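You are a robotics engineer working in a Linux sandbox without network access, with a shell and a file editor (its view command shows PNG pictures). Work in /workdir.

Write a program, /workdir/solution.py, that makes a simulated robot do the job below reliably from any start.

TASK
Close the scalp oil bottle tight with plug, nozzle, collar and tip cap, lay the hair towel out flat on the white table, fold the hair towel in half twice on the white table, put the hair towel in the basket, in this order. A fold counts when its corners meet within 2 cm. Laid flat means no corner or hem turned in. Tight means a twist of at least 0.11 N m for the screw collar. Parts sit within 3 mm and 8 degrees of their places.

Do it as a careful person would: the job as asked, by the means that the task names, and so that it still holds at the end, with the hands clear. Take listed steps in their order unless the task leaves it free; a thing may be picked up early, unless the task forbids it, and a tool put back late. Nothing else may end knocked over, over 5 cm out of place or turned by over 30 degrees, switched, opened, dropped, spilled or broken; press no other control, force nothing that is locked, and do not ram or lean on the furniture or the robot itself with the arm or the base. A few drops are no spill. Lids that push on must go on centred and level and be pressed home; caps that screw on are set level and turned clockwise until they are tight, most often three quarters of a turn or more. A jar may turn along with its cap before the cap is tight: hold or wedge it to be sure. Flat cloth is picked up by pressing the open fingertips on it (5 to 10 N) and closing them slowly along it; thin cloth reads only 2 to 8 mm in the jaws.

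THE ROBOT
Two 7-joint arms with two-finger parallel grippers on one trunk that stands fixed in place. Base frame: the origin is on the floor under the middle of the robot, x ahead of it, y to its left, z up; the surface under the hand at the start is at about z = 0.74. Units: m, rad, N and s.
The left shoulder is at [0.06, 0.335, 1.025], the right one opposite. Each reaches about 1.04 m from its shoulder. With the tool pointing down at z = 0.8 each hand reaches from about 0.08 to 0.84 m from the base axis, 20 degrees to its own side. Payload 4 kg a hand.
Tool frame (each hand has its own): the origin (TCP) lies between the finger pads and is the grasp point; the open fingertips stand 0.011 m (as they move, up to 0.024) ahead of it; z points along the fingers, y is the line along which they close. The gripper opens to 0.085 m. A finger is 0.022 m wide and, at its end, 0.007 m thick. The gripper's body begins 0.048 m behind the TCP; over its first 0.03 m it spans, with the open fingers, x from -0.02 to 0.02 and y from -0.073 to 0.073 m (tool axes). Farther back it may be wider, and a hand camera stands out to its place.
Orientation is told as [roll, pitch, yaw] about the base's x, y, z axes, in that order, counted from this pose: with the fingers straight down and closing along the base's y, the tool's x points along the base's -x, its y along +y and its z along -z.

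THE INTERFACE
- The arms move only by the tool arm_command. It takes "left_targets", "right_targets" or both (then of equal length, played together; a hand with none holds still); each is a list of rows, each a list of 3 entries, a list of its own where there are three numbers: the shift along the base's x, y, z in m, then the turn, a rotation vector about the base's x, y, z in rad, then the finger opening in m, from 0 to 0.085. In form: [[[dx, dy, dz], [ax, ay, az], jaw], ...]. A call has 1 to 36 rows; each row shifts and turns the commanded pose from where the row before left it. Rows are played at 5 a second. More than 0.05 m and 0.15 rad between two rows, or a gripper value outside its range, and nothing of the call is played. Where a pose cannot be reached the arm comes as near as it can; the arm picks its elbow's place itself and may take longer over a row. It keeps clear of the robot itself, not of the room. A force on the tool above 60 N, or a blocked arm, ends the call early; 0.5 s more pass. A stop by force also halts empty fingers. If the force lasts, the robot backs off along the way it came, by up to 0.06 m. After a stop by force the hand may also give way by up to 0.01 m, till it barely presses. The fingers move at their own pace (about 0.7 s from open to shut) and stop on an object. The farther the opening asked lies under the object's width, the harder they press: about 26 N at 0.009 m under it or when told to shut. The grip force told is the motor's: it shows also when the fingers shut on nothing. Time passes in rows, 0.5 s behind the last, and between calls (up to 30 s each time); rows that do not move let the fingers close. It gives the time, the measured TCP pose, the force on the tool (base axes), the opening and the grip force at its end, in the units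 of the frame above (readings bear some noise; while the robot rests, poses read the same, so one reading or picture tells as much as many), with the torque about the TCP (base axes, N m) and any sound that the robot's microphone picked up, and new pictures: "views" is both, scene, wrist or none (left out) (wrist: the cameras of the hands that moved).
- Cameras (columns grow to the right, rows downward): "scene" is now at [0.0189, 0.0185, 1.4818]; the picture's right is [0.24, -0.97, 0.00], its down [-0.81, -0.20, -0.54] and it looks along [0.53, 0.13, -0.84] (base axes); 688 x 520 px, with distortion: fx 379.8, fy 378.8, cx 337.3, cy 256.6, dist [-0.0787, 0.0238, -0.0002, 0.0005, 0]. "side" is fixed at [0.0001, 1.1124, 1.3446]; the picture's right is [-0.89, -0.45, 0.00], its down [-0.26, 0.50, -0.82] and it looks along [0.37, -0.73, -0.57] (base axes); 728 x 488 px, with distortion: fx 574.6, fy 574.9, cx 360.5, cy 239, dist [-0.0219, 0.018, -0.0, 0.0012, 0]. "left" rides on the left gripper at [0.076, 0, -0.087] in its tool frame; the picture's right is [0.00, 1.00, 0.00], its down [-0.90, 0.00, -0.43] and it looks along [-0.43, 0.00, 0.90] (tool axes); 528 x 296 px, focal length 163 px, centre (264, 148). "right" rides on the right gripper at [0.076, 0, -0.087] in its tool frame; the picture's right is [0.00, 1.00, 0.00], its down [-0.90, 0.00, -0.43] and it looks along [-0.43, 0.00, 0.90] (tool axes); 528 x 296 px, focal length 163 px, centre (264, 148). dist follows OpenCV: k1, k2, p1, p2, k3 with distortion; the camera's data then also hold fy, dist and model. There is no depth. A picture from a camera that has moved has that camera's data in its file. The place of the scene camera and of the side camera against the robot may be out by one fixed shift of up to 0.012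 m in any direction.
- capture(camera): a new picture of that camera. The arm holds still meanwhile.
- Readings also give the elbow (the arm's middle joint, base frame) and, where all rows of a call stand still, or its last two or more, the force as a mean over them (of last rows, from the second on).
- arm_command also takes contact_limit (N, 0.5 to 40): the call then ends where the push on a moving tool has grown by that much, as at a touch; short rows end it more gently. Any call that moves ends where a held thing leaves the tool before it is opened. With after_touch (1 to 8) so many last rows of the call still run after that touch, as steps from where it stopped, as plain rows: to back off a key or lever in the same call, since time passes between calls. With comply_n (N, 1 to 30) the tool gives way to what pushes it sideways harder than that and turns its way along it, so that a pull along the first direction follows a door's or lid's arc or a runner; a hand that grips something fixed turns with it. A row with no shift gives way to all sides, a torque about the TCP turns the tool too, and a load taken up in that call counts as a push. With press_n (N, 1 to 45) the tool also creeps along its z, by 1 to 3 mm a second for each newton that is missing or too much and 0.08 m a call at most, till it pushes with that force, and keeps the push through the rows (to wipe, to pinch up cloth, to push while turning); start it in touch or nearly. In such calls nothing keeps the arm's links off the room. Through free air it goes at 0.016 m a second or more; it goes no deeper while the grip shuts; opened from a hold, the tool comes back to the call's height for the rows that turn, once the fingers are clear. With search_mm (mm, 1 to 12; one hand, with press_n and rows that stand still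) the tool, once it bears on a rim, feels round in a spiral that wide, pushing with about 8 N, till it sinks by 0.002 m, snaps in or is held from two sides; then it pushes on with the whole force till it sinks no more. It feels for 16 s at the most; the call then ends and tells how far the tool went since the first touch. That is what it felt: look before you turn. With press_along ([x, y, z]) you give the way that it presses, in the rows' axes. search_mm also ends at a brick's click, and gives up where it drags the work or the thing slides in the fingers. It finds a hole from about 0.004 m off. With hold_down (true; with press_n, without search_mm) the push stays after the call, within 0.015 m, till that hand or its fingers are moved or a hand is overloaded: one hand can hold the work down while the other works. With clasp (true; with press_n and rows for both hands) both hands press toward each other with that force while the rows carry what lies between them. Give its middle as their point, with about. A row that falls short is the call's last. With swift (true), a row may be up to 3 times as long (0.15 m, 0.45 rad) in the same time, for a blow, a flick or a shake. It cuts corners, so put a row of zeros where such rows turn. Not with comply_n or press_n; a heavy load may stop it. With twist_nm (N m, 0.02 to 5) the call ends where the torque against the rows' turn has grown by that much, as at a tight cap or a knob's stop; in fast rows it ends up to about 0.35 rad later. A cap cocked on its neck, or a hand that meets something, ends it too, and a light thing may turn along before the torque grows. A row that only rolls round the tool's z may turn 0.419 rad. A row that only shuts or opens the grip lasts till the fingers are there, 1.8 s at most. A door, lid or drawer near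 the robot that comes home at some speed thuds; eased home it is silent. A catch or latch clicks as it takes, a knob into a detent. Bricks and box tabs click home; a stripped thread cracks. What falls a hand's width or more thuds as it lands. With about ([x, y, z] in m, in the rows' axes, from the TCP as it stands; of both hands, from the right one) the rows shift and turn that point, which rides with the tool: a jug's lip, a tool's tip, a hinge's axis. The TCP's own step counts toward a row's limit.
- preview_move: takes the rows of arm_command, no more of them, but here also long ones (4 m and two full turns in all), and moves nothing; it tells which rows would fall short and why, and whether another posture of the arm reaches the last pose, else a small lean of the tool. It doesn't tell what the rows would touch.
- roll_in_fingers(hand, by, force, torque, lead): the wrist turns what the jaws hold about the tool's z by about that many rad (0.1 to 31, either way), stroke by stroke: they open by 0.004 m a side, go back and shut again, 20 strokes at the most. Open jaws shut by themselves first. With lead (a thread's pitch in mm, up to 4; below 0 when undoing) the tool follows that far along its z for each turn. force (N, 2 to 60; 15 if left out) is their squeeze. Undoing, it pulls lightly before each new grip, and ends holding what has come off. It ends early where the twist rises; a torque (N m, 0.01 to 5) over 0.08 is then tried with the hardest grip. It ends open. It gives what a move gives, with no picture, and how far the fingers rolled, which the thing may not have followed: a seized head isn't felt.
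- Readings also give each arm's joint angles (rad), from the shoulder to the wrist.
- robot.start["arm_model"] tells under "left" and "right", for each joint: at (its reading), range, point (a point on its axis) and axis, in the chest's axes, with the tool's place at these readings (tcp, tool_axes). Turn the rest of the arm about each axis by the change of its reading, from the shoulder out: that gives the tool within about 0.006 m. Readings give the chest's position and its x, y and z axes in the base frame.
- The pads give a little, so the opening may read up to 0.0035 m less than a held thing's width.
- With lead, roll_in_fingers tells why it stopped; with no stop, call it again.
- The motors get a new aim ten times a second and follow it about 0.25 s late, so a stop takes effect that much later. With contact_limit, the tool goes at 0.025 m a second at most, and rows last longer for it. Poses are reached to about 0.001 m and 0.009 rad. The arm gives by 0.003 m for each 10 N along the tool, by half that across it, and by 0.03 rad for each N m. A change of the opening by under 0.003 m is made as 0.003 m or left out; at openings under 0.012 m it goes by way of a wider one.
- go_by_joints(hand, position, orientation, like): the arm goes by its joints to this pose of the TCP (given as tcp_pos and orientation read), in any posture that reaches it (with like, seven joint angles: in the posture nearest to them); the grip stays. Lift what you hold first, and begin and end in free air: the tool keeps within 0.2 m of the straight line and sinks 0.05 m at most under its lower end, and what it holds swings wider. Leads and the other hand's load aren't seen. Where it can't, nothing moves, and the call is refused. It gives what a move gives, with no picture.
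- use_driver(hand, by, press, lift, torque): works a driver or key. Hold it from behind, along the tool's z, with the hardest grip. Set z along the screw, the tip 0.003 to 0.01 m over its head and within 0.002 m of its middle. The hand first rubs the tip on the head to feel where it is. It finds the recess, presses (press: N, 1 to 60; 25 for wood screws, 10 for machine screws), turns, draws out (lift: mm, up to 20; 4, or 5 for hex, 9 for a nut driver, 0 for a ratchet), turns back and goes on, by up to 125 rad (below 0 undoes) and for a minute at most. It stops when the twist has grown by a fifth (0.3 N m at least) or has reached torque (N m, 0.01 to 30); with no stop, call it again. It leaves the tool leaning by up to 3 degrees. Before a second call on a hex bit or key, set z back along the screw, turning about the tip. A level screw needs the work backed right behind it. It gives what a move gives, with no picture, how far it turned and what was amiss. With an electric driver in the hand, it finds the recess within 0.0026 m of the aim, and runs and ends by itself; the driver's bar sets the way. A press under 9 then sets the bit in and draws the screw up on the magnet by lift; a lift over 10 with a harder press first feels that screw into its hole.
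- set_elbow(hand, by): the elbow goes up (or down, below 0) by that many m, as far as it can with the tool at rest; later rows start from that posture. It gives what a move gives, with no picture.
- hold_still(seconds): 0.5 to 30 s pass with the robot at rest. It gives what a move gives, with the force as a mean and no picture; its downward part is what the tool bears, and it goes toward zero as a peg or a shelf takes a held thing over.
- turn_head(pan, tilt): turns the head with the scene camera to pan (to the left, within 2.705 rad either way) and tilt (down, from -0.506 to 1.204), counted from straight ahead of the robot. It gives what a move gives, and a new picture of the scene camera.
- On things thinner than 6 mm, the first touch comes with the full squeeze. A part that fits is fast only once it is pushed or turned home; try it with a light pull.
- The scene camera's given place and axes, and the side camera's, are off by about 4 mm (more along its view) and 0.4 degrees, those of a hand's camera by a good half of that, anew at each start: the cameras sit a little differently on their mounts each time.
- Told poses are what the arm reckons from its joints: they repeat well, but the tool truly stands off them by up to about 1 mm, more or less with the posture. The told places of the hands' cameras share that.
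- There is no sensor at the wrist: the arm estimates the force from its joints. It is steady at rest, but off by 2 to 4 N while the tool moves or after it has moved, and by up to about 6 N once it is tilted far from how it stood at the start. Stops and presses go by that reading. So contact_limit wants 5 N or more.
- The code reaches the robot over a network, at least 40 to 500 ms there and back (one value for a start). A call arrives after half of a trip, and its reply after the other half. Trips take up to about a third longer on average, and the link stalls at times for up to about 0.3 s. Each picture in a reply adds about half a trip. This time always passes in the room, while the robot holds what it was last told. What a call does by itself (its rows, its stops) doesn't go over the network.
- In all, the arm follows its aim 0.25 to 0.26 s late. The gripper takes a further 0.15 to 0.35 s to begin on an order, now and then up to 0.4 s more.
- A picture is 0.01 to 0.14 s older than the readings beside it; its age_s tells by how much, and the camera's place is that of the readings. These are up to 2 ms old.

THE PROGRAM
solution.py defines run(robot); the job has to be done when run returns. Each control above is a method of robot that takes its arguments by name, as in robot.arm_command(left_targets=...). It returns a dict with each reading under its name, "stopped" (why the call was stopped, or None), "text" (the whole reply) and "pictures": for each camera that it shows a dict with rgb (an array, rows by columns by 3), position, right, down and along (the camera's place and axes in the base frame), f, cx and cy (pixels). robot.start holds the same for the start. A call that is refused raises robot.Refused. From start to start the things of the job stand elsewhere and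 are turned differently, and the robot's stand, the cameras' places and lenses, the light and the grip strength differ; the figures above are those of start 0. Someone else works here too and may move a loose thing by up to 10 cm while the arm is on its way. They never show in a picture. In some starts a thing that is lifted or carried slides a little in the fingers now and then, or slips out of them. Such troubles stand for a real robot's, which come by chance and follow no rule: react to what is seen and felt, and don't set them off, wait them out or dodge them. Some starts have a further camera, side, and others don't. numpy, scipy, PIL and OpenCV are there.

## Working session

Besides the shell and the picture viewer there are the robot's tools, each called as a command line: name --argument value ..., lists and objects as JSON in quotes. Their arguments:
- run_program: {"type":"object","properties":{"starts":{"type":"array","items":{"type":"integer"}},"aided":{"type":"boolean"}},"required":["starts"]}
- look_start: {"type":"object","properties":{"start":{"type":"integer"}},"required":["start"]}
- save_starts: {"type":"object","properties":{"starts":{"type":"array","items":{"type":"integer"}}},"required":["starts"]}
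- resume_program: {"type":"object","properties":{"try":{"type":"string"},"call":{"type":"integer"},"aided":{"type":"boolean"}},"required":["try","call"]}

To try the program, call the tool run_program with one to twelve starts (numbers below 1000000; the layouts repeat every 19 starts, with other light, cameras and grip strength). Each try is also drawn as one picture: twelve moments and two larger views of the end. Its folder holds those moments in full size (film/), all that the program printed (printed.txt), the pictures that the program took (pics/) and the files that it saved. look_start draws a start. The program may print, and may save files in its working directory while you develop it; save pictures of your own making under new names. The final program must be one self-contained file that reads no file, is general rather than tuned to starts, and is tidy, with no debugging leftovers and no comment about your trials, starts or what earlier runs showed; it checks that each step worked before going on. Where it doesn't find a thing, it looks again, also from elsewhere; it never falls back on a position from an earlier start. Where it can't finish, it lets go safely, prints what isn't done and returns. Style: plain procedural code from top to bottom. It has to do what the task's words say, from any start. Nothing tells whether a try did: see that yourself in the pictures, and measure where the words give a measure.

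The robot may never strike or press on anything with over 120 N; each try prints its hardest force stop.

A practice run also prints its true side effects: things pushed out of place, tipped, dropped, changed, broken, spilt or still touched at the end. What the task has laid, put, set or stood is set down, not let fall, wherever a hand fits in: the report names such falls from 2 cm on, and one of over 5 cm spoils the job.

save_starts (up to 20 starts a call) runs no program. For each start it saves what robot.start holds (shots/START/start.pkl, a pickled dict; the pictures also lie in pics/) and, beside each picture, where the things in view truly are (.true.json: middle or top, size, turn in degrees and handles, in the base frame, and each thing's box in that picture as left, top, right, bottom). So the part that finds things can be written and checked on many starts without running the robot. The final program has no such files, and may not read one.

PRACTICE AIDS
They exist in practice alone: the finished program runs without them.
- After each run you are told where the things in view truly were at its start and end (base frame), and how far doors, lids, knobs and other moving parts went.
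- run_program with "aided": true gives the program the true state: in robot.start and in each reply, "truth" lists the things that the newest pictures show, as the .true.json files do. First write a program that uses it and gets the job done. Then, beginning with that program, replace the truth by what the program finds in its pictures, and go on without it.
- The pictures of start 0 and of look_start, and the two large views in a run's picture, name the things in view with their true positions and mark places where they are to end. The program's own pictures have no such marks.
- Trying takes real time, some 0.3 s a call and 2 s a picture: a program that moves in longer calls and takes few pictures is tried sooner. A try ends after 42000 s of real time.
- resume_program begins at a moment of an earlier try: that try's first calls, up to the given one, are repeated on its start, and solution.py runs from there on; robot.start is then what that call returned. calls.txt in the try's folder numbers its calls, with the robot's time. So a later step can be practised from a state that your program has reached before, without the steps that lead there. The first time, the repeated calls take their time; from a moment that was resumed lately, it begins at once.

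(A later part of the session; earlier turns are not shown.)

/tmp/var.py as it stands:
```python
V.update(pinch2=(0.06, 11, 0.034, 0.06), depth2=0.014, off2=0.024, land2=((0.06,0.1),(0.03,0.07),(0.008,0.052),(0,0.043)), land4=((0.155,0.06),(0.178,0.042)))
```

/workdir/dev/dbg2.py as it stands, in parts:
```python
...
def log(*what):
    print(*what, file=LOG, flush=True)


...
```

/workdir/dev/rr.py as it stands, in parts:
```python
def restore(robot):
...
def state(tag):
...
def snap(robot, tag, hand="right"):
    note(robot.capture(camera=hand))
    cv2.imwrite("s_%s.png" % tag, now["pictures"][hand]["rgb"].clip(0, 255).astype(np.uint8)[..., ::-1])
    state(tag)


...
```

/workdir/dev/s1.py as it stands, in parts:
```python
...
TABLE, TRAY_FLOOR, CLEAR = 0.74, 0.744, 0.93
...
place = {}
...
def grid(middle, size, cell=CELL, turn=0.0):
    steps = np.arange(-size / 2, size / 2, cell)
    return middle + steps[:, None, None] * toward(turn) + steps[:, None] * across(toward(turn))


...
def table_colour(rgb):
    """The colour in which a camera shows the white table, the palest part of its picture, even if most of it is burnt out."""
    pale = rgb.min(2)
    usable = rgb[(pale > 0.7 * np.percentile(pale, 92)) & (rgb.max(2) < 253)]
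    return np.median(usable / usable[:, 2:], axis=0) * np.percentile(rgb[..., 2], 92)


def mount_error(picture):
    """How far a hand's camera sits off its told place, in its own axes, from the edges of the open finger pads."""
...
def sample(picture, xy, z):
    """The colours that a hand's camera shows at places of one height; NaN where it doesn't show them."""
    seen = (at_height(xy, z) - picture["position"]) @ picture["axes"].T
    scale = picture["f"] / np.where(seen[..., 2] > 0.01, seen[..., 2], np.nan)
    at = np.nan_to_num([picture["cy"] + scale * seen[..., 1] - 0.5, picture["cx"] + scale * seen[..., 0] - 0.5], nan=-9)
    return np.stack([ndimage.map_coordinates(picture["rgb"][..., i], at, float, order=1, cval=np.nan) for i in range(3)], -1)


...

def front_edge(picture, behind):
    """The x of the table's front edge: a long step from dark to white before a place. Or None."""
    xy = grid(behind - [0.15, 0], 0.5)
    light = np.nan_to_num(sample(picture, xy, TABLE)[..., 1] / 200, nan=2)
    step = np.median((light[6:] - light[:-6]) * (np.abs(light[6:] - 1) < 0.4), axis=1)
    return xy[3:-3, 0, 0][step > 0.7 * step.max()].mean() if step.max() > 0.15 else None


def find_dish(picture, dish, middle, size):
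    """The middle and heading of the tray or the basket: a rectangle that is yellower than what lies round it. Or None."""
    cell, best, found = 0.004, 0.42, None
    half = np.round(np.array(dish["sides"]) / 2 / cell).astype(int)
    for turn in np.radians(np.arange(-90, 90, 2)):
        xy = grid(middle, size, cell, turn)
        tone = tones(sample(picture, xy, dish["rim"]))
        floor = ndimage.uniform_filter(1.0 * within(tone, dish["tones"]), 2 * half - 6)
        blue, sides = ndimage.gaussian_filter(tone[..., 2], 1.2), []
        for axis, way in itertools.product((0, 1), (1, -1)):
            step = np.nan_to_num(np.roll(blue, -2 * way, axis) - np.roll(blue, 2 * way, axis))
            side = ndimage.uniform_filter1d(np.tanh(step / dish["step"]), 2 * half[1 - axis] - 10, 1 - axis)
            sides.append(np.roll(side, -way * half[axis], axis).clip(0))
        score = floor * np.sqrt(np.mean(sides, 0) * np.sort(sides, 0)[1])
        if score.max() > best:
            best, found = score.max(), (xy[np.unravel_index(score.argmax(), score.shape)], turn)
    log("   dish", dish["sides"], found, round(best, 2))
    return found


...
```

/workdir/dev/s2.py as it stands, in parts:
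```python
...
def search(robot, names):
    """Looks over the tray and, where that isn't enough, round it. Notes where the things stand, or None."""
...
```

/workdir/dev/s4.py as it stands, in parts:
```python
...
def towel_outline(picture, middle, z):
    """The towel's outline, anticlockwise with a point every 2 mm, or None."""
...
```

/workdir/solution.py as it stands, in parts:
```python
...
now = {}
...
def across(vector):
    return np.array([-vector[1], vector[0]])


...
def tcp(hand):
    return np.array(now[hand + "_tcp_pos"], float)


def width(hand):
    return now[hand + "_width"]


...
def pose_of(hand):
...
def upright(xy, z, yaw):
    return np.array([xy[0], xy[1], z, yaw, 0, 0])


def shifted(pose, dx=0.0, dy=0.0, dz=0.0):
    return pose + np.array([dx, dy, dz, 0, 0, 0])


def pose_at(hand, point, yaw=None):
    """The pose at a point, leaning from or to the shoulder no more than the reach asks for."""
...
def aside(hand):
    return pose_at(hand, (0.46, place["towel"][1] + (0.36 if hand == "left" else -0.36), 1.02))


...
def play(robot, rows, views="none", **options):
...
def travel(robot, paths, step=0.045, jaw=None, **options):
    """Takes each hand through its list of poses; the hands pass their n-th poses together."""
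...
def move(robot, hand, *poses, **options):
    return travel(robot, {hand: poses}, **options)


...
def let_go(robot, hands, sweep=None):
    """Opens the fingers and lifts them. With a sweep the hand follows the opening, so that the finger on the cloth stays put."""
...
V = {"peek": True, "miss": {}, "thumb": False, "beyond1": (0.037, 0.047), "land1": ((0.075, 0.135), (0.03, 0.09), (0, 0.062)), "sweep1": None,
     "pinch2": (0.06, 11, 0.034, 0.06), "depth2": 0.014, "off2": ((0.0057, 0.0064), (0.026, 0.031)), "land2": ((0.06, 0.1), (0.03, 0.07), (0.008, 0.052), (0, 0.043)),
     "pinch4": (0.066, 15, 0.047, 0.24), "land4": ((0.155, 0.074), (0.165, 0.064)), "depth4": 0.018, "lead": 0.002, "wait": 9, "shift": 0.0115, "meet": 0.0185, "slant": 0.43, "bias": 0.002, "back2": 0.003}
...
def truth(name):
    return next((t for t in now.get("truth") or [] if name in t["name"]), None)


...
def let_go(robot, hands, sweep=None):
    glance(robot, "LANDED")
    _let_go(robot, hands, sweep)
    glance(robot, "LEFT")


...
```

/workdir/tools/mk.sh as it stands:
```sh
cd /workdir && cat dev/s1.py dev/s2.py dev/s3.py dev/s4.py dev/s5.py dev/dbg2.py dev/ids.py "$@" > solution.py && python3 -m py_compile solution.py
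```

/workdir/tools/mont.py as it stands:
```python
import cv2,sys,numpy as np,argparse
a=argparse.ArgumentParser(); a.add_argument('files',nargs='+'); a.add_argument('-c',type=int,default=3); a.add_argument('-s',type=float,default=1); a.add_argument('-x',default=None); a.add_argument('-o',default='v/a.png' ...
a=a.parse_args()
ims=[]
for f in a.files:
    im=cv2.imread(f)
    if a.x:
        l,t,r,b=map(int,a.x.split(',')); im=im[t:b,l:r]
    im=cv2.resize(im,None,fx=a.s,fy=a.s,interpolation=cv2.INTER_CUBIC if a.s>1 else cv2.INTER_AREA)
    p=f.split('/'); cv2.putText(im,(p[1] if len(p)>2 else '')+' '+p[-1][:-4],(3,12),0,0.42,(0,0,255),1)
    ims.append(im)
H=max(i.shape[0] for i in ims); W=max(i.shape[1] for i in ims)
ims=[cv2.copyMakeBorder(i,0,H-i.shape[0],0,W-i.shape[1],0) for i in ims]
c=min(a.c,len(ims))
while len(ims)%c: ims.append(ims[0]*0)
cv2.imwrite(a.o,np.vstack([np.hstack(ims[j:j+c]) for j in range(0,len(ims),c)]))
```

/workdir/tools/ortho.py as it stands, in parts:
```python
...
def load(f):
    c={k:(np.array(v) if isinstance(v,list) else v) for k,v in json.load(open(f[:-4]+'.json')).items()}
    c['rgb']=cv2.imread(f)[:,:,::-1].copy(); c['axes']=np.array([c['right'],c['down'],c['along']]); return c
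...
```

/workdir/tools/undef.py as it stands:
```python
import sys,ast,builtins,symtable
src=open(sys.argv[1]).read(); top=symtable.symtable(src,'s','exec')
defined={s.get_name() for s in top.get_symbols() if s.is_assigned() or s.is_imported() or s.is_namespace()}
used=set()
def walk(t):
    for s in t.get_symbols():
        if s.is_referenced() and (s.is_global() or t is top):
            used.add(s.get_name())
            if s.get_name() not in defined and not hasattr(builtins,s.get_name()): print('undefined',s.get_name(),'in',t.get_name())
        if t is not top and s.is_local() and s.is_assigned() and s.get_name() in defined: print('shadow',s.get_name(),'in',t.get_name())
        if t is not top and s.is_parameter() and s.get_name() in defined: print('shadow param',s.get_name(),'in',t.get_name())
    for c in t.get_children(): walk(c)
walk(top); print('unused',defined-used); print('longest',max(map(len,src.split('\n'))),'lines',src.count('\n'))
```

```bash
cd /workdir && cat > tools/t40.py <<'E'
# edge measurement per run: last fold-1 station x minus true edge
import sys,re,glob,json,numpy as np
for run in sys.argv[1:]:
  out=[]
  for d in sorted(glob.glob('runs/%s_start*'%run),key=lambda s:int(s.split('start')[1])):
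    try: L=open(d+'/log.txt').read().split('\n')
    except: continue
    T=None
    for f in sorted(glob.glob(d+'/pics/000*.true.json')+glob.glob('shots/%s/pics/*.true.json'%d.split('start')[1])+glob.glob('shots/%d/pics/*.true.json'%(int(d.split('start')[1])%19))):
        for t in json.load(open(f))['things']:
            if t['name']=='hair towel' and T is None: T=t['own_corners'][0][0]+.069
    fl=False
    for i,l in enumerate(L):
        if l.startswith('FLAT'): fl=True
        if fl and l.startswith('   carried'):
            xs=[float(x) for x in re.findall(r'\(\[([\d.]+),',L[i-1])]; c=np.array(json.loads(re.search(r'\[\[.*?\]\]',l).group(0)))
            e=T-.36; out.append('%s: e%+d tail%s'%(d.split('start')[1],round((np.mean(xs)-.244-e)*1000),np.round(np.sort(c[c[:,2]<800,0])-e*1000).astype(int).tolist())); fl=False
  print(run,' | '.join(out))
E
python3 tools/t40.py 054 057 058 059; ls runs/059_start125/pics | head -14 | tr '\n' ' '; head -8 runs/059_start125/log.txt | cut -c1-200
```

```text
054 87: e+1 tail[47, 54] | 88: e+1 tail[45, 54] | 89: e-1 tail[43, 46] | 90: e+0 tail[53, 54] | 91: e-1 tail[48, 56] | 92: e-2 tail[42, 48] | 93: e-2 tail[49, 52] | 94: e+3 tail[50, 58] | 95: e-3 tail[42, 44] | 96: e+3 tail[51, 57] | 97: e+1 tail[43, 48] | 98: e+0 tail[52, 52]
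057 99: e+1 tail[50, 51] | 100: e+2 tail[52, 54] | 101: e+0 tail[50, 58] | 102: e-2 tail[40, 46] | 103: e-2 tail[-6, 19] | 103: e-1 tail[50, 55] | 104: e+4 tail[55, 57] | 105: e+1 tail[55, 57] | 106: e+0 tail[46, 51] | 107: e-1 tail[47, 54] | 108: e+3 tail[57, 62] | 109: e-1 tail[45, 47] | 110: e+3 tail[58, 62]
058 111: e-3 tail[46, 46] | 112: e+0 tail[58, 62] | 113: e+2 tail[53, 54] | 114: e+3 tail[57, 57] | 115: e-1 tail[49, 52] | 116: e+2 tail[46, 47] | 117: e+1 tail[52, 60] | 118: e+0 tail[49, 50] | 119: e+0 tail[52, 54] | 120: e+5 tail[56, 60] | 121: e+5 tail[59, 61] | 122: e+3 tail[52, 54]
059 123: e+3 tail[58, 61] | 124: e+5 tail[56, 57] | 125: e-24 tail[-14, -11] | 126: e+1 tail[47, 51] | 127: e+0 tail[50, 52] | 128: e+1 tail[50, 57] | 129: e+1 tail[54, 55] | 130: e+3 tail[52, 61] | 131: e+1 tail[53, 61] | 132: e+2 tail[52, 57] | 133: e+1 tail[52, 54] | 134: e-1 tail[41, 51]
000_left.json 000_left.png 000_right.json 000_right.png 000_scene.json 000_scene.png 000_side.json 000_side.png 003_left.json 003_left.png 003_right.json 003_right.png 005_left.json 005_left.png START 1
straightened t 8.7 r 24 l [0.4998, 0.2799, 1.1605, -3.14, 0.001, 0.002] F [-1.3, -0.9, -0.3] w 0.0853 0.1
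   dish (0.22, 0.13) (array([0.44911408, 0.35885804]), np.float64(-0.24434609527920614)) 0.75
   dish (0.31, 0.23) (array([ 0.49774919, -0.28939206]), np.float64(0.0)) 0.81
BOTTLE 14.2
   look 1 18.7 [[596, 136, 743], [527, 78, 743], [398, 139, 743], [573, 16, 783]] 0.2 top 0.819
   quad [[465, -1], [605, -13], [664, 136], [384, 107]] tips [([0.562, -0.036], 1.47), ([0.63, 0.024], 1.71), ([0.65, 0.13], 1.5), ([0.397, 0.133], 1.22)] hems []
shape? 0 [0.14  0.161 0.281 0.135] 0.0357
```

```bash
cd /workdir && cat > tools/t41.py <<'E'
# survey pictures: edge profile
import sys,glob,json,pickle,numpy as np,os
sys.path.insert(0,'/workdir/tools'); from ortho import load
exec(open('/workdir/dev/s1.py').read()); log=lambda *a:None
exec(open('/workdir/dev/s4.py').read())
def survey_pic(d):
    p0=load(d+'/pics/000_left.png'); white=table_colour(p0['rgb']); mount=mount_error(p0)
    for f in sorted(glob.glob(d+'/pics/*_left.png'))[1:4]:
        p=load(f)
        if p['position'][2]>1.2: break
    p['rgb']=200*np.minimum(p['rgb']/white,255/white.max()); p['axes']=np.array([p['right'],p['down'],p['along']]); p['position']=p['position']+mount@p['axes']
    return p
if __name__=='__main__':
    ims=[]
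    for d in sys.argv[1:]:
        p=survey_pic(d); heap=towel_outline(p,np.array([.5,.18]),TABLE+.02); b=heap.mean(0)
        xy=grid(b-[.15,0],.5); rgb=sample(p,xy,TABLE); light=np.nan_to_num(rgb[...,1]/200,nan=2)
        step=np.median((light[6:]-light[:-6])*(np.abs(light[6:]-1)<.4),axis=1)
        x=xy[3:-3,0,0]; print(d,front_edge(p,b),[(round(a,3),round(s,2)) for a,s in zip(x,step) if s>.5*step.max()])
        ims.append(np.nan_to_num(rgb).clip(0,255).astype(np.uint8)[::-1,::-1,::-1])
    cv2.imwrite('v/a.png',cv2.resize(np.hstack(ims),None,fx=2,fy=2))
E
python3 tools/t41.py runs/059_start125 runs/059_start134 | sed 's/np.float64//g'
```

```text
runs/059_start125 0.28124918860993225 [((0.208), (0.5)), ((0.304), (0.37)), ((0.306), (0.38)), ((0.308), (0.38)), ((0.31), (0.33)), ((0.312), (0.28))]
runs/059_start134 0.303763524106898 [((0.3), (0.31)), ((0.302), (0.36)), ((0.304), (0.41)), ((0.306), (0.39)), ((0.308), (0.35)), ((0.31), (0.23))]
```

View /workdir/v/a.png

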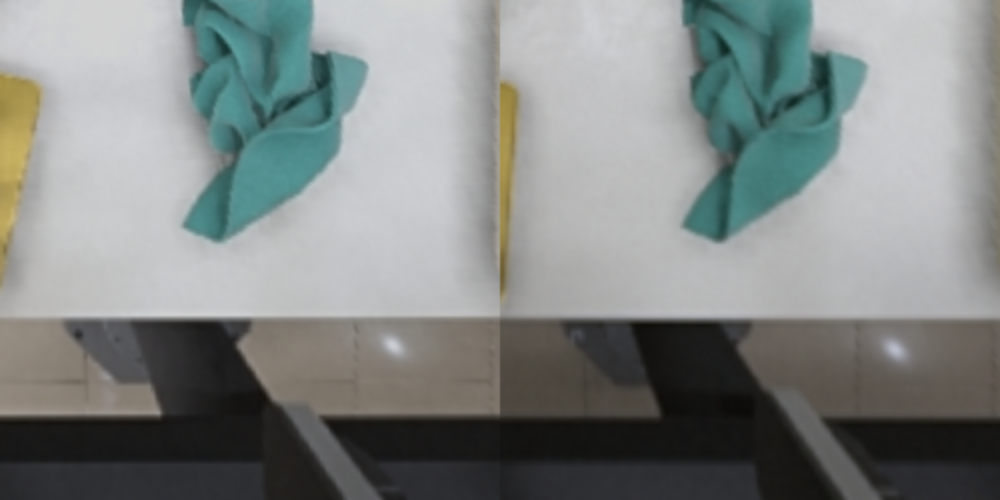

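```bash
cd /workdir && python3 - <<'E'
s=open('dev/s1.py').read()
old=s[s.index('def front_edge'):s.index('def find_dish')]
new='''def front_edge(picture, behind):
    """The x of the table's front edge: the farthest long step from dark to white before a place. Or None."""
    xy = grid(behind - [0.15, 0], 0.5)
    light = np.nan_to_num(sample(picture, xy, TABLE)[..., 2] / 200, nan=2)
    step = np.median((light[6:] - light[:-6]) * (np.abs(light[6:] - 1) < 0.4), axis=1)
    steep = xy[3:-3, 0, 0][step > max(0.15, 0.5 * step.max())]
    return steep[steep > steep[-1] - 0.02].mean() if len(steep) else None


'''
open('dev/s1.py','w').write(s.replace(old,new))
E
cat > /tmp/e.py <<'E'
import sys; sys.argv=['x']; __name__='x'
exec(open('/workdir/tools/t41.py').read())
from multiprocessing import Pool
def one(d):
    try:
        s=int(d.split('start')[1]); T=None
        for f in sorted(glob.glob(d+'/pics/000*.true.json')+glob.glob('shots/%s/pics/*.true.json'%s)+glob.glob('shots/%d/pics/*.true.json'%(s%19))):
            for t in json.load(open(f))['things']:
                if t['name']=='hair towel' and T is None: T=t['own_corners'][0][0]+.069
        p=survey_pic(d); b=towel_outline(p,np.array([.5,.18]),TABLE+.02).mean(0)
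        xy=grid(b-[.15,0],.5); light=np.nan_to_num(sample(p,xy,TABLE)[...,2]/200,nan=2)
        step=np.median((light[6:]-light[:-6])*(np.abs(light[6:]-1)<.4),axis=1); x=xy[3:-3,0,0]-(T-.36)
        return (s,round((front_edge(p,b)-T+.36)*1000,1),step[abs(x)<.01].max().round(2),step[x>.02].max().round(2),step[x<-.02].max().round(2))
    except Exception as e: return (d,repr(e)[:50])
R=[one(d) for r in ('052','053','054','057','058','059') for d in sorted(glob.glob('runs/%s_start*'%r))]
A=np.array([r for r in R if len(r)==5]); print([r for r in R if len(r)!=5]); print(len(A),A.min(0),A.max(0),A.mean(0),A.std(0))
E
python3 /tmp/e.py
```

```text
[]
72 [57.   -4.    0.34  0.    0.  ] [1.34e+02 5.50e+00 6.60e-01 3.00e-02 0.00e+00] [9.79444444e+01 1.27916667e+00 4.90833333e-01 1.19444444e-02
 0.00000000e+00] [2.16665954e+01 1.91085623e+00 6.35030620e-02 5.43621828e-03
 0.00000000e+00]
```

```bash
cd /workdir && python3 tools/mont.py runs/059_start133/pics/{105,111,114,115}_right.png runs/059_start125/pics/{106,112,115,116}_right.png -c 2 -s 1.3
```

```text
(no output)
```

View /workdir/v/a.png

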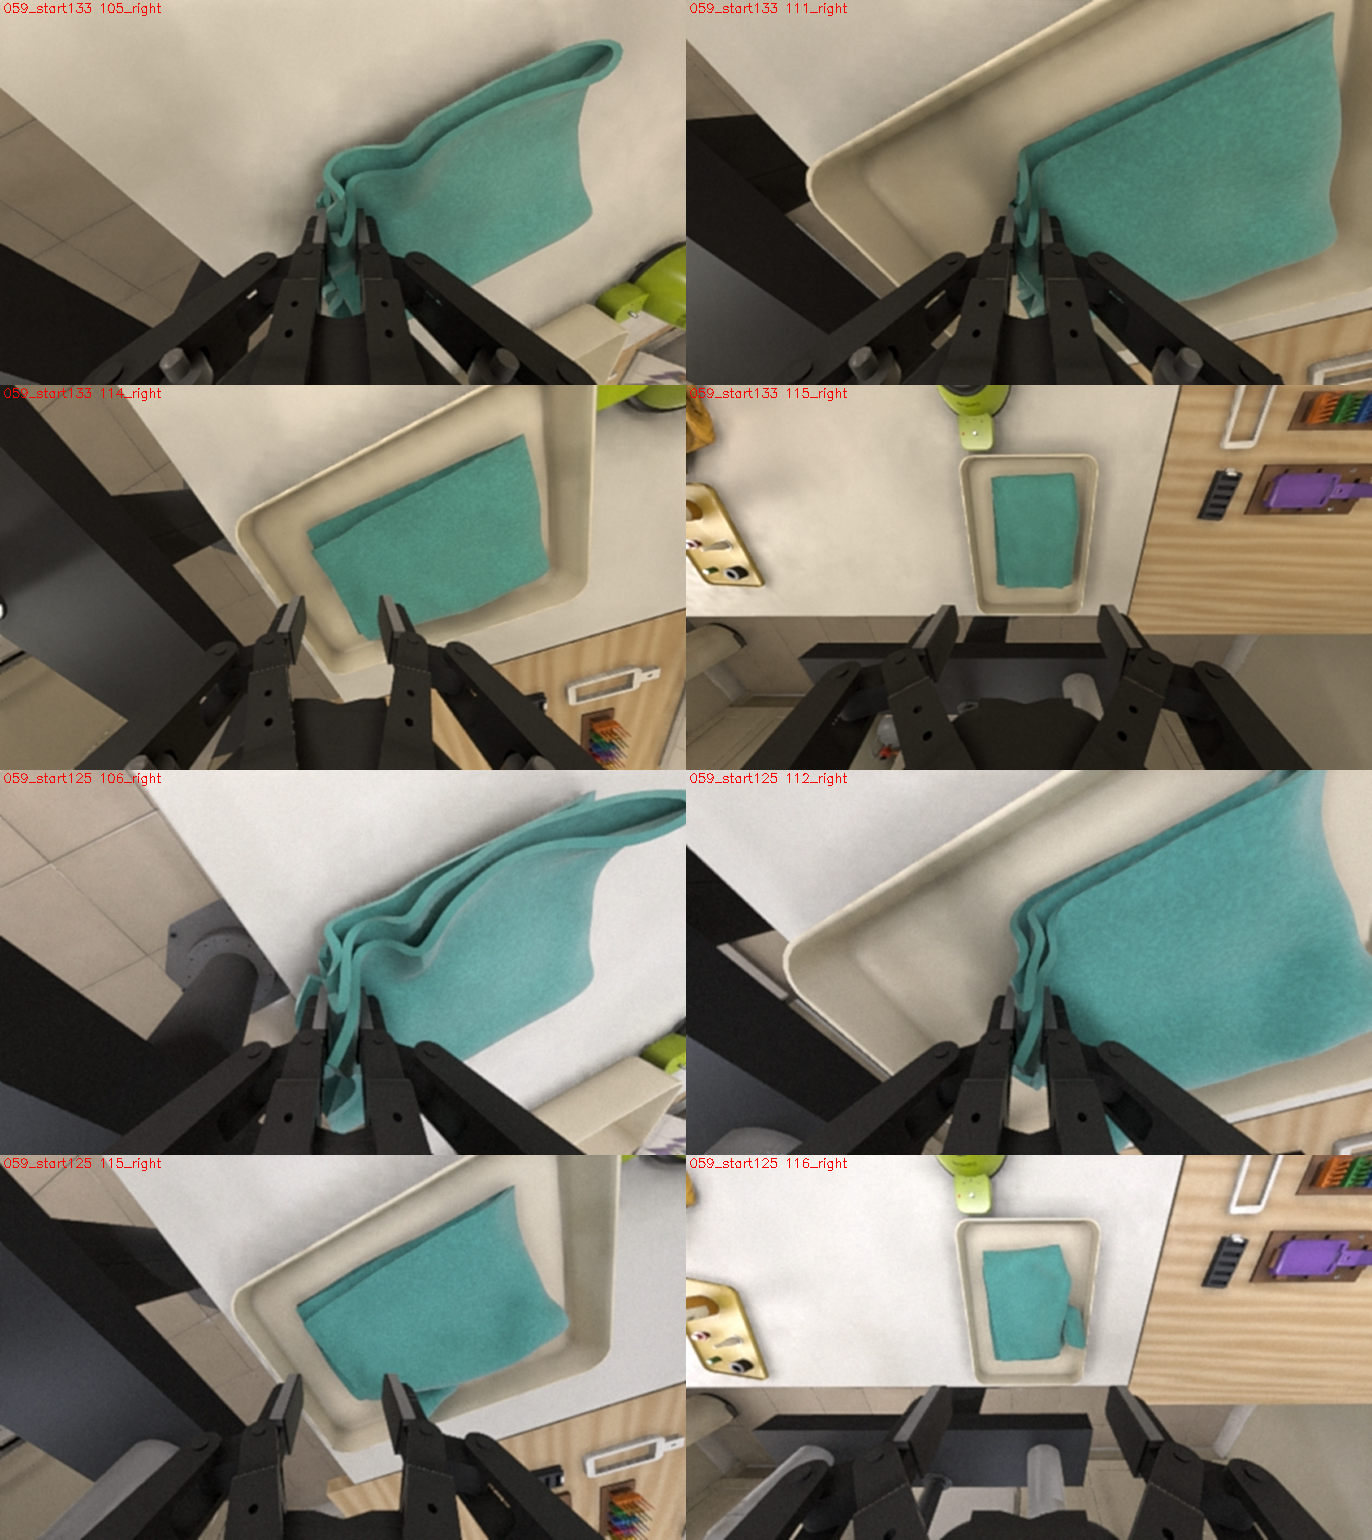

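```bash
cd /workdir
cat dev/rr.py dev/x6.py tools/var.sh; cat dev/x1.py dev/x2.py | head -90; grep -n "" runs/059_start134/calls.txt | tail -24 | cut -c1-150; grep -E "FOLD2|STAGGER|dish|look [78]" runs/059_start134/log.txt | cut -c1-200
```

```text
def restore(robot):
    for hand in HANDS:
        picture = robot.start["pictures"][hand]
        whites[hand], mounts[hand] = table_colour(picture["rgb"]), mount_error(picture)
    note(robot.start)
    b = np.array(V["basket"])
    place.update(edge=b[0] - 0.19, basket=(b, 0.0), towel=b + [0.06, 0.327])


def state(tag):
    t = truth("hair towel")
    if t:
        c = np.array(t["own_corners"]) * 1000
        c = c[V["order"]]
        d = c[:, :2] - c[0, :2]
        print(tag, "L1", c[0, :2].round().astype(int).tolist(), "x", d[1:, 0].round().astype(int).tolist(), "y", d[1:, 1].round().astype(int).tolist(), "z", (c[:, 2] - 740).round().astype(int).tolist(), "= %.0f" % np.linalg.norm(d[:, None] - d, axis=2).max(), "top", t["top_z"])


def snap(robot, tag, hand="right"):
    note(robot.capture(camera=hand))
    cv2.imwrite("s_%s.png" % tag, now["pictures"][hand]["rgb"].clip(0, 255).astype(np.uint8)[..., ::-1])
    state(tag)


def profile(robot, tag, xy):
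    """The near side seen from low and in front."""
    pose = upright(xy + [0.01, 0], TABLE + 0.06, 0.0)
    move(robot, "right", shifted(pose, dz=0.06), pose, jaw=OPEN)
    snap(robot, tag)
    move(robot, "right", shifted(pose, dz=0.06))


V.update(basket=(0.495, -0.138), order=[2, 1, 0, 3])
_let_go = let_go


def shot(robot, tag):
    note(robot.capture(camera="right"))
    c = np.array(truth("hair towel")["own_corners"])[V["order"]] * 1000
    o = np.array([*c[0, :2], 740])
    c, t, w = c - o, tcp("right") * 1000 - o, width("right") * 1000
    print(tag, "L1", o[:2].round().astype(int).tolist(), (c[1:]).round().astype(int).tolist(), "tcp", t.round().tolist(), "w", width("left"), width("right"))


_pinch = pinch


def pinch(robot, grips, yaws, layers):
    out = _pinch(robot, grips, yaws, layers)
    shot(robot, "pinched")
    return out


def let_go(robot, hands, sweep=None):
    shot(robot, "landed")
    _let_go(robot, hands, sweep)
    shot(robot, "done")


def do_job(robot):
    restore(robot)
    print(V["pinch2"], V["depth2"], V["off2"])
    outline = towel_outline(now["pictures"]["left"], place["towel"] + SHAPES[1]["middle"], TABLE + 0.008)
    fold_twice(robot, outline)
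    outline = look_at_towel(robot, 2)
    lay_in_basket(robot, outline)
    return 4
# var.sh wrapper 'V.update args'
cd /workdir; echo "V.update($2)" > /tmp/var.py; sh tools/mk.sh dev/rr.py $1 /tmp/var.py; date


V.update(basket=(0.495, -0.138), order=[2, 1, 0, 3])


def let_go(robot, hands, sweep=None):
    snap(robot, "2landed")
    play(robot, {hand: still(0.058 if sweep is None else 0.03) for hand in hands})
    snap(robot, "3opened")
    for i in range(3):
        travel(robot, {hand: [shifted(pose_of(hand), *(sweep / 3))] for hand in hands}, step=0.01, jaw=0.058)
        snap(robot, "4swept%d" % i)
    travel(robot, {hand: [shifted(pose_of(hand), dz=0.1)] for hand in hands}, step=0.03)
    snap(robot, "5up")


_carry = carry


def carry(robot, hold, stations, **options):
    out = _carry(robot, hold, stations, **options)
    if not options.get("views"):
        V["n"] = V.get("n", 0) + 1
        snap(robot, "1carry%d" % V["n"])
    return out


def do_job(robot):
    restore(robot)
    state("start")
    outline = towel_outline(now["pictures"]["left"], place["towel"] + SHAPES[1]["middle"], TABLE + 0.008)
    fold_twice(robot, outline)
    outline = look_at_towel(robot, 2)
    state("F2")
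    c = four_corners(outline)
    profile(robot, "6profile", (c[0] + c[3]) / 2)
    return 4


V.update(basket=(0.495, -0.138), order=[2, 1, 0, 3])


def true_corners():
    return np.array(truth("hair towel")["own_corners"])[V["order"]]


def creep(robot, tag, gap, by, press, tilt, inset=0.02, back=0.008, hand="left"):
    c = true_corners()
    edge = max(c[1, 1], c[2, 1])
    xy = np.array([c[:, 0].min() + inset, edge - back - gap / 2])
    def over(z):
        return upright(xy, TABLE + z, -np.pi) + [0, 0, 0, 0, -tilt, 0]
    move(robot, hand, over(0.09), over(0.046), jaw=gap, step=0.02)
    n = int(round(abs(by) / 0.004))
    d = np.sign(by) * 0.004
    rows = still(gap, 6) + [[[0, 0.0003 * np.sign(by) if i == 0 else d / 2, 0], [0, 0, 0], gap - d * (i + 1)] for i in range(n)]
    rows += [[[0, d / 2, 0], [0, 0, 0], gap - d * n]] + still(gap - d * n, 3)
    play(robot, {hand: rows}, press_n=press)
    print(tag, "z", round(tcp(hand)[2] - TABLE - tips_ahead(width(hand)), 4), "w", width(hand), now[hand + "_force"], now["stopped"])
    snap(robot, tag + "a")
    move(robot, hand, shifted(pose_of(hand), dz=0.04), step=0.01)
    snap(robot, tag + "b")


def do_job(robot):
    restore(robot)
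    outline = towel_outline(now["pictures"]["left"], place["towel"] + SHAPES[1]["middle"], TABLE + 0.008)
    fold_twice(robot, outline)
    travel(robot, {"right": [pose_at("right", (0.33, 0.13, 0.86), 0.3)]})
    snap(robot, "F2")
    creep(robot, "c1", 0.034, 0.012, 8, 0.09)
    creep(robot, "c2", 0.05, 0.012, 8, 0.06)
    creep(robot, "c3", 0.026, 0.012, 14, 0.12)
    return 4
64:64 234.7 s capture
65:65 236.5 s arm_command
66:66 239.3 s arm_command
67:67 243.5 s arm_command
68:68 243.8 s capture
69:69 246.5 s arm_command
70:70 248.8 s arm_command
71:71 249.1 s capture
72:72 255.8 s arm_command
73:73 258.2 s arm_command
74:74 262.8 s arm_command
75:75 267.2 s arm_command
76:76 268.9 s arm_command
77:77 274.6 s arm_command
78:78 274.9 s capture
79:79 276.4 s arm_command
80:80 282.8 s arm_command
81:81 284.8 s arm_command
82:82 290.8 s arm_command
83:83 291.0 s capture
84:84 293.7 s arm_command
85:85 295.3 s arm_command
86:86 295.6 s capture
87:87 298.4 s arm_command
   dish (0.22, 0.13) (array([0.43569886, 0.37149773]), np.float64(-0.06981317007977318)) 0.75
   dish (0.31, 0.23) (array([ 0.49576352, -0.28865059]), np.float64(0.0)) 0.85
   look 7 255.8 [[351, 200, 754], [349, 201, 748], [354, 190, 743], [352, 184, 761]] 0.27 top 0.776
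FOLD2 255.8
   STAGGER [2.5, 22.0] 258.2 [[351, 200, 754], [349, 201, 748], [354, 190, 743], [352, 184, 761]] 0.27 top 0.776
   look 8 262.8 [[351, 200, 754], [349, 201, 748], [354, 190, 743], [352, 184, 761]] 0.27 top 0.776
   dish (0.31, 0.23) (array([ 0.50375865, -0.28892978]), np.float64(-0.03490658503988659)) 0.75
```

```bash
cd /workdir && cat > dev/x7.py <<'E'


V.update(basket=(0.495, -0.288), order=[2, 1, 0, 3])


def true_corners():
    return np.array(truth("hair towel")["own_corners"])[V["order"]]


def square(robot, tag, jaw=0.066, depth=0.018, press=15, tilt=0.24, follow=0.5, to=0, lift=0, inset=0.027, height=0.047, lead=0.002):
    c = true_corners()
    xy, way = np.array([c[:, 0].min() + inset, c[:, 1].max() - depth]), np.array([0.0, -1.0])

    def over(z):
        return upright(xy, TABLE + z, 0.0) + [0, 0, 0, 0, *(-tilt * across(way))]

    travel(robot, {"right": [over(0.11), over(height + 0.03)]}, jaw=jaw)
    travel(robot, {"right": [over(height)]}, step=0.02)
    gaps = np.arange(jaw - 0.004, max(to - 0.001, 0.024), -0.004)
    steps = [(jaw, 0)] * 9 + [(gaps[0], 0.0003)] + [(gap, follow * 0.004) for gap in gaps[1:]] + [(to, follow * 0.004)] * (1 if to else 2) + [(to, 0)] * 2
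    play(robot, {"right": [[[*(shift * way).tolist(), 0], [0, 0, 0], float(gap)] for gap, shift in steps]}, press_n=press)
    print(tag, "w", width("right"), "z", round(tcp("right")[2] - TABLE, 4), now["right_force"], now["stopped"])
    snap(robot, tag + "a")
    if lift:
        p = upright(tcp("right"), TABLE + 0.045, 0.0)
        move(robot, "right", shifted(p, dz=lift), p, step=0.015)
    V["lead"] = lead
    let_go(robot, ["right"], -way) if not to else move(robot, "right", shifted(pose_of("right"), dz=0.08), step=0.02)
    snap(robot, tag + "b")


def do_job(robot):
    restore(robot)
    state("start")
    move(robot, "left", aside("left"))
    c = np.array(V["c"])
    move(robot, "right", pose_at("right", (c[0] + 0.027, c[1] - 0.018, 0.93), 0.0))
    snap(robot, "0")
    for i, args in enumerate(V["trials"]):
        print(args)
        square(robot, "t%d" % i, **args)
    return 4


V["c"] = (0.35, 0.2)
E
sh tools/var.sh dev/x7.py 'trials=[dict(), dict(follow=.25), dict(follow=0)]'; python3 tools/undef.py solution.py | tail -3
```

```text
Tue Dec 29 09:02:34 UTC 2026
shadow corners in has_shape
unused {'start_id', 'known', 'profile', 'run'}
longest 411 lines 1366
```

resume_program --try "059_start134" --call 72 --aided true

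```text
start 134: the program ran to its end; ended at 281 s after 11 calls; force stops 0; side effects: none; picture: runs/060_start134/film.png
truly, at the start (base frame, m): scalp oil bottle middle [0.496, 0.367, 0.794], turned -94.0 degrees; nozzle middle [0.424, 0.342, 0.763], turned -94.0 degrees; drip plug middle [0.428, 0.399, 0.753], turned -94.0 degrees; screw collar middle [0.362, 0.348, 0.753], turned -94.0 degrees; tip cap middle [0.368, 0.404, 0.752], turned -94.0 degrees; hair towel middle [0.529, 0.064, 0.766], its own corners [[0.596, 0.136, 0.743], [0.527, 0.078, 0.743], [0.398, 0.139, 0.743], [0.573, 0.016, 0.783]], 20% lying open; white table top [0.665, 0.072, 0.74], turned 90.0 degrees; towel basket top [0.495, -0.288, 0.744], turned -90.0 degrees; small yellow tray middle [0.436, 0.371, 0.745], turned -94.0 degrees; yellow t-shirt middle [0.722, 0.333, 0.772], its own corners (two of the hem, then the upper outer ends) [[0.801, 0.338, 0.741], [0.729, 0.329, 0.741], [0.673, 0.431, 0.741], [0.777, 0.256, 0.741]], the middle of its top edge [0.638, 0.356, 0.745], 21% lying open; basket middle [0.495, -0.288, 0.762], turned -90.0 degrees
truly, at the end (base frame, m): scalp oil bottle middle [0.496, 0.367, 0.794], turned -94.0 degrees; nozzle middle [0.424, 0.342, 0.763], turned -94.0 degrees; drip plug middle [0.428, 0.399, 0.753], turned -94.0 degrees; screw collar middle [0.362, 0.348, 0.753], turned -94.0 degrees; tip cap middle [0.368, 0.404, 0.752], turned -94.0 degrees; hair towel middle [0.454, 0.124, 0.751], its own corners [[0.345, 0.187, 0.749], [0.345, 0.187, 0.743], [0.344, 0.171, 0.743], [0.342, 0.174, 0.763]], 27% lying open; white table top [0.665, 0.072, 0.74], turned 90.0 degrees; towel basket top [0.495, -0.288, 0.744],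 turned -90.0 degrees; small yellow tray middle [0.436, 0.371, 0.745], turned -94.0 degrees; yellow t-shirt middle [0.722, 0.333, 0.772], its own corners (two of the hem, then the upper outer ends) [[0.801, 0.338, 0.741], [0.729, 0.329, 0.741], [0.673, 0.431, 0.741], [0.777, 0.256, 0.741]], the middle of its top edge [0.638, 0.356, 0.745], 21% lying open
start L1 [354, 190] x [-5, -3, -2] y [11, 10, -6] z [3, 8, 14, 21] = 17 top 0.776
0 L1 [354, 190] x [-5, -3, -2] y [11, 10, -6] z [3, 8, 14, 21] = 17 top 0.776
{}
t0 w 0.0128 z 0.0335 [-0.5, 0.0, 18.3] None
t0a L1 [362, 157] x [-10, -9, -9] y [2, 5, -1] z [10, 15, 25, 49] = 10 top 0.793
The robot refused a move: row 1 steps farther than a row can; nothing moved
Not done: close the bottle, lay the towel out flat, fold it twice, put it in the basket.
```

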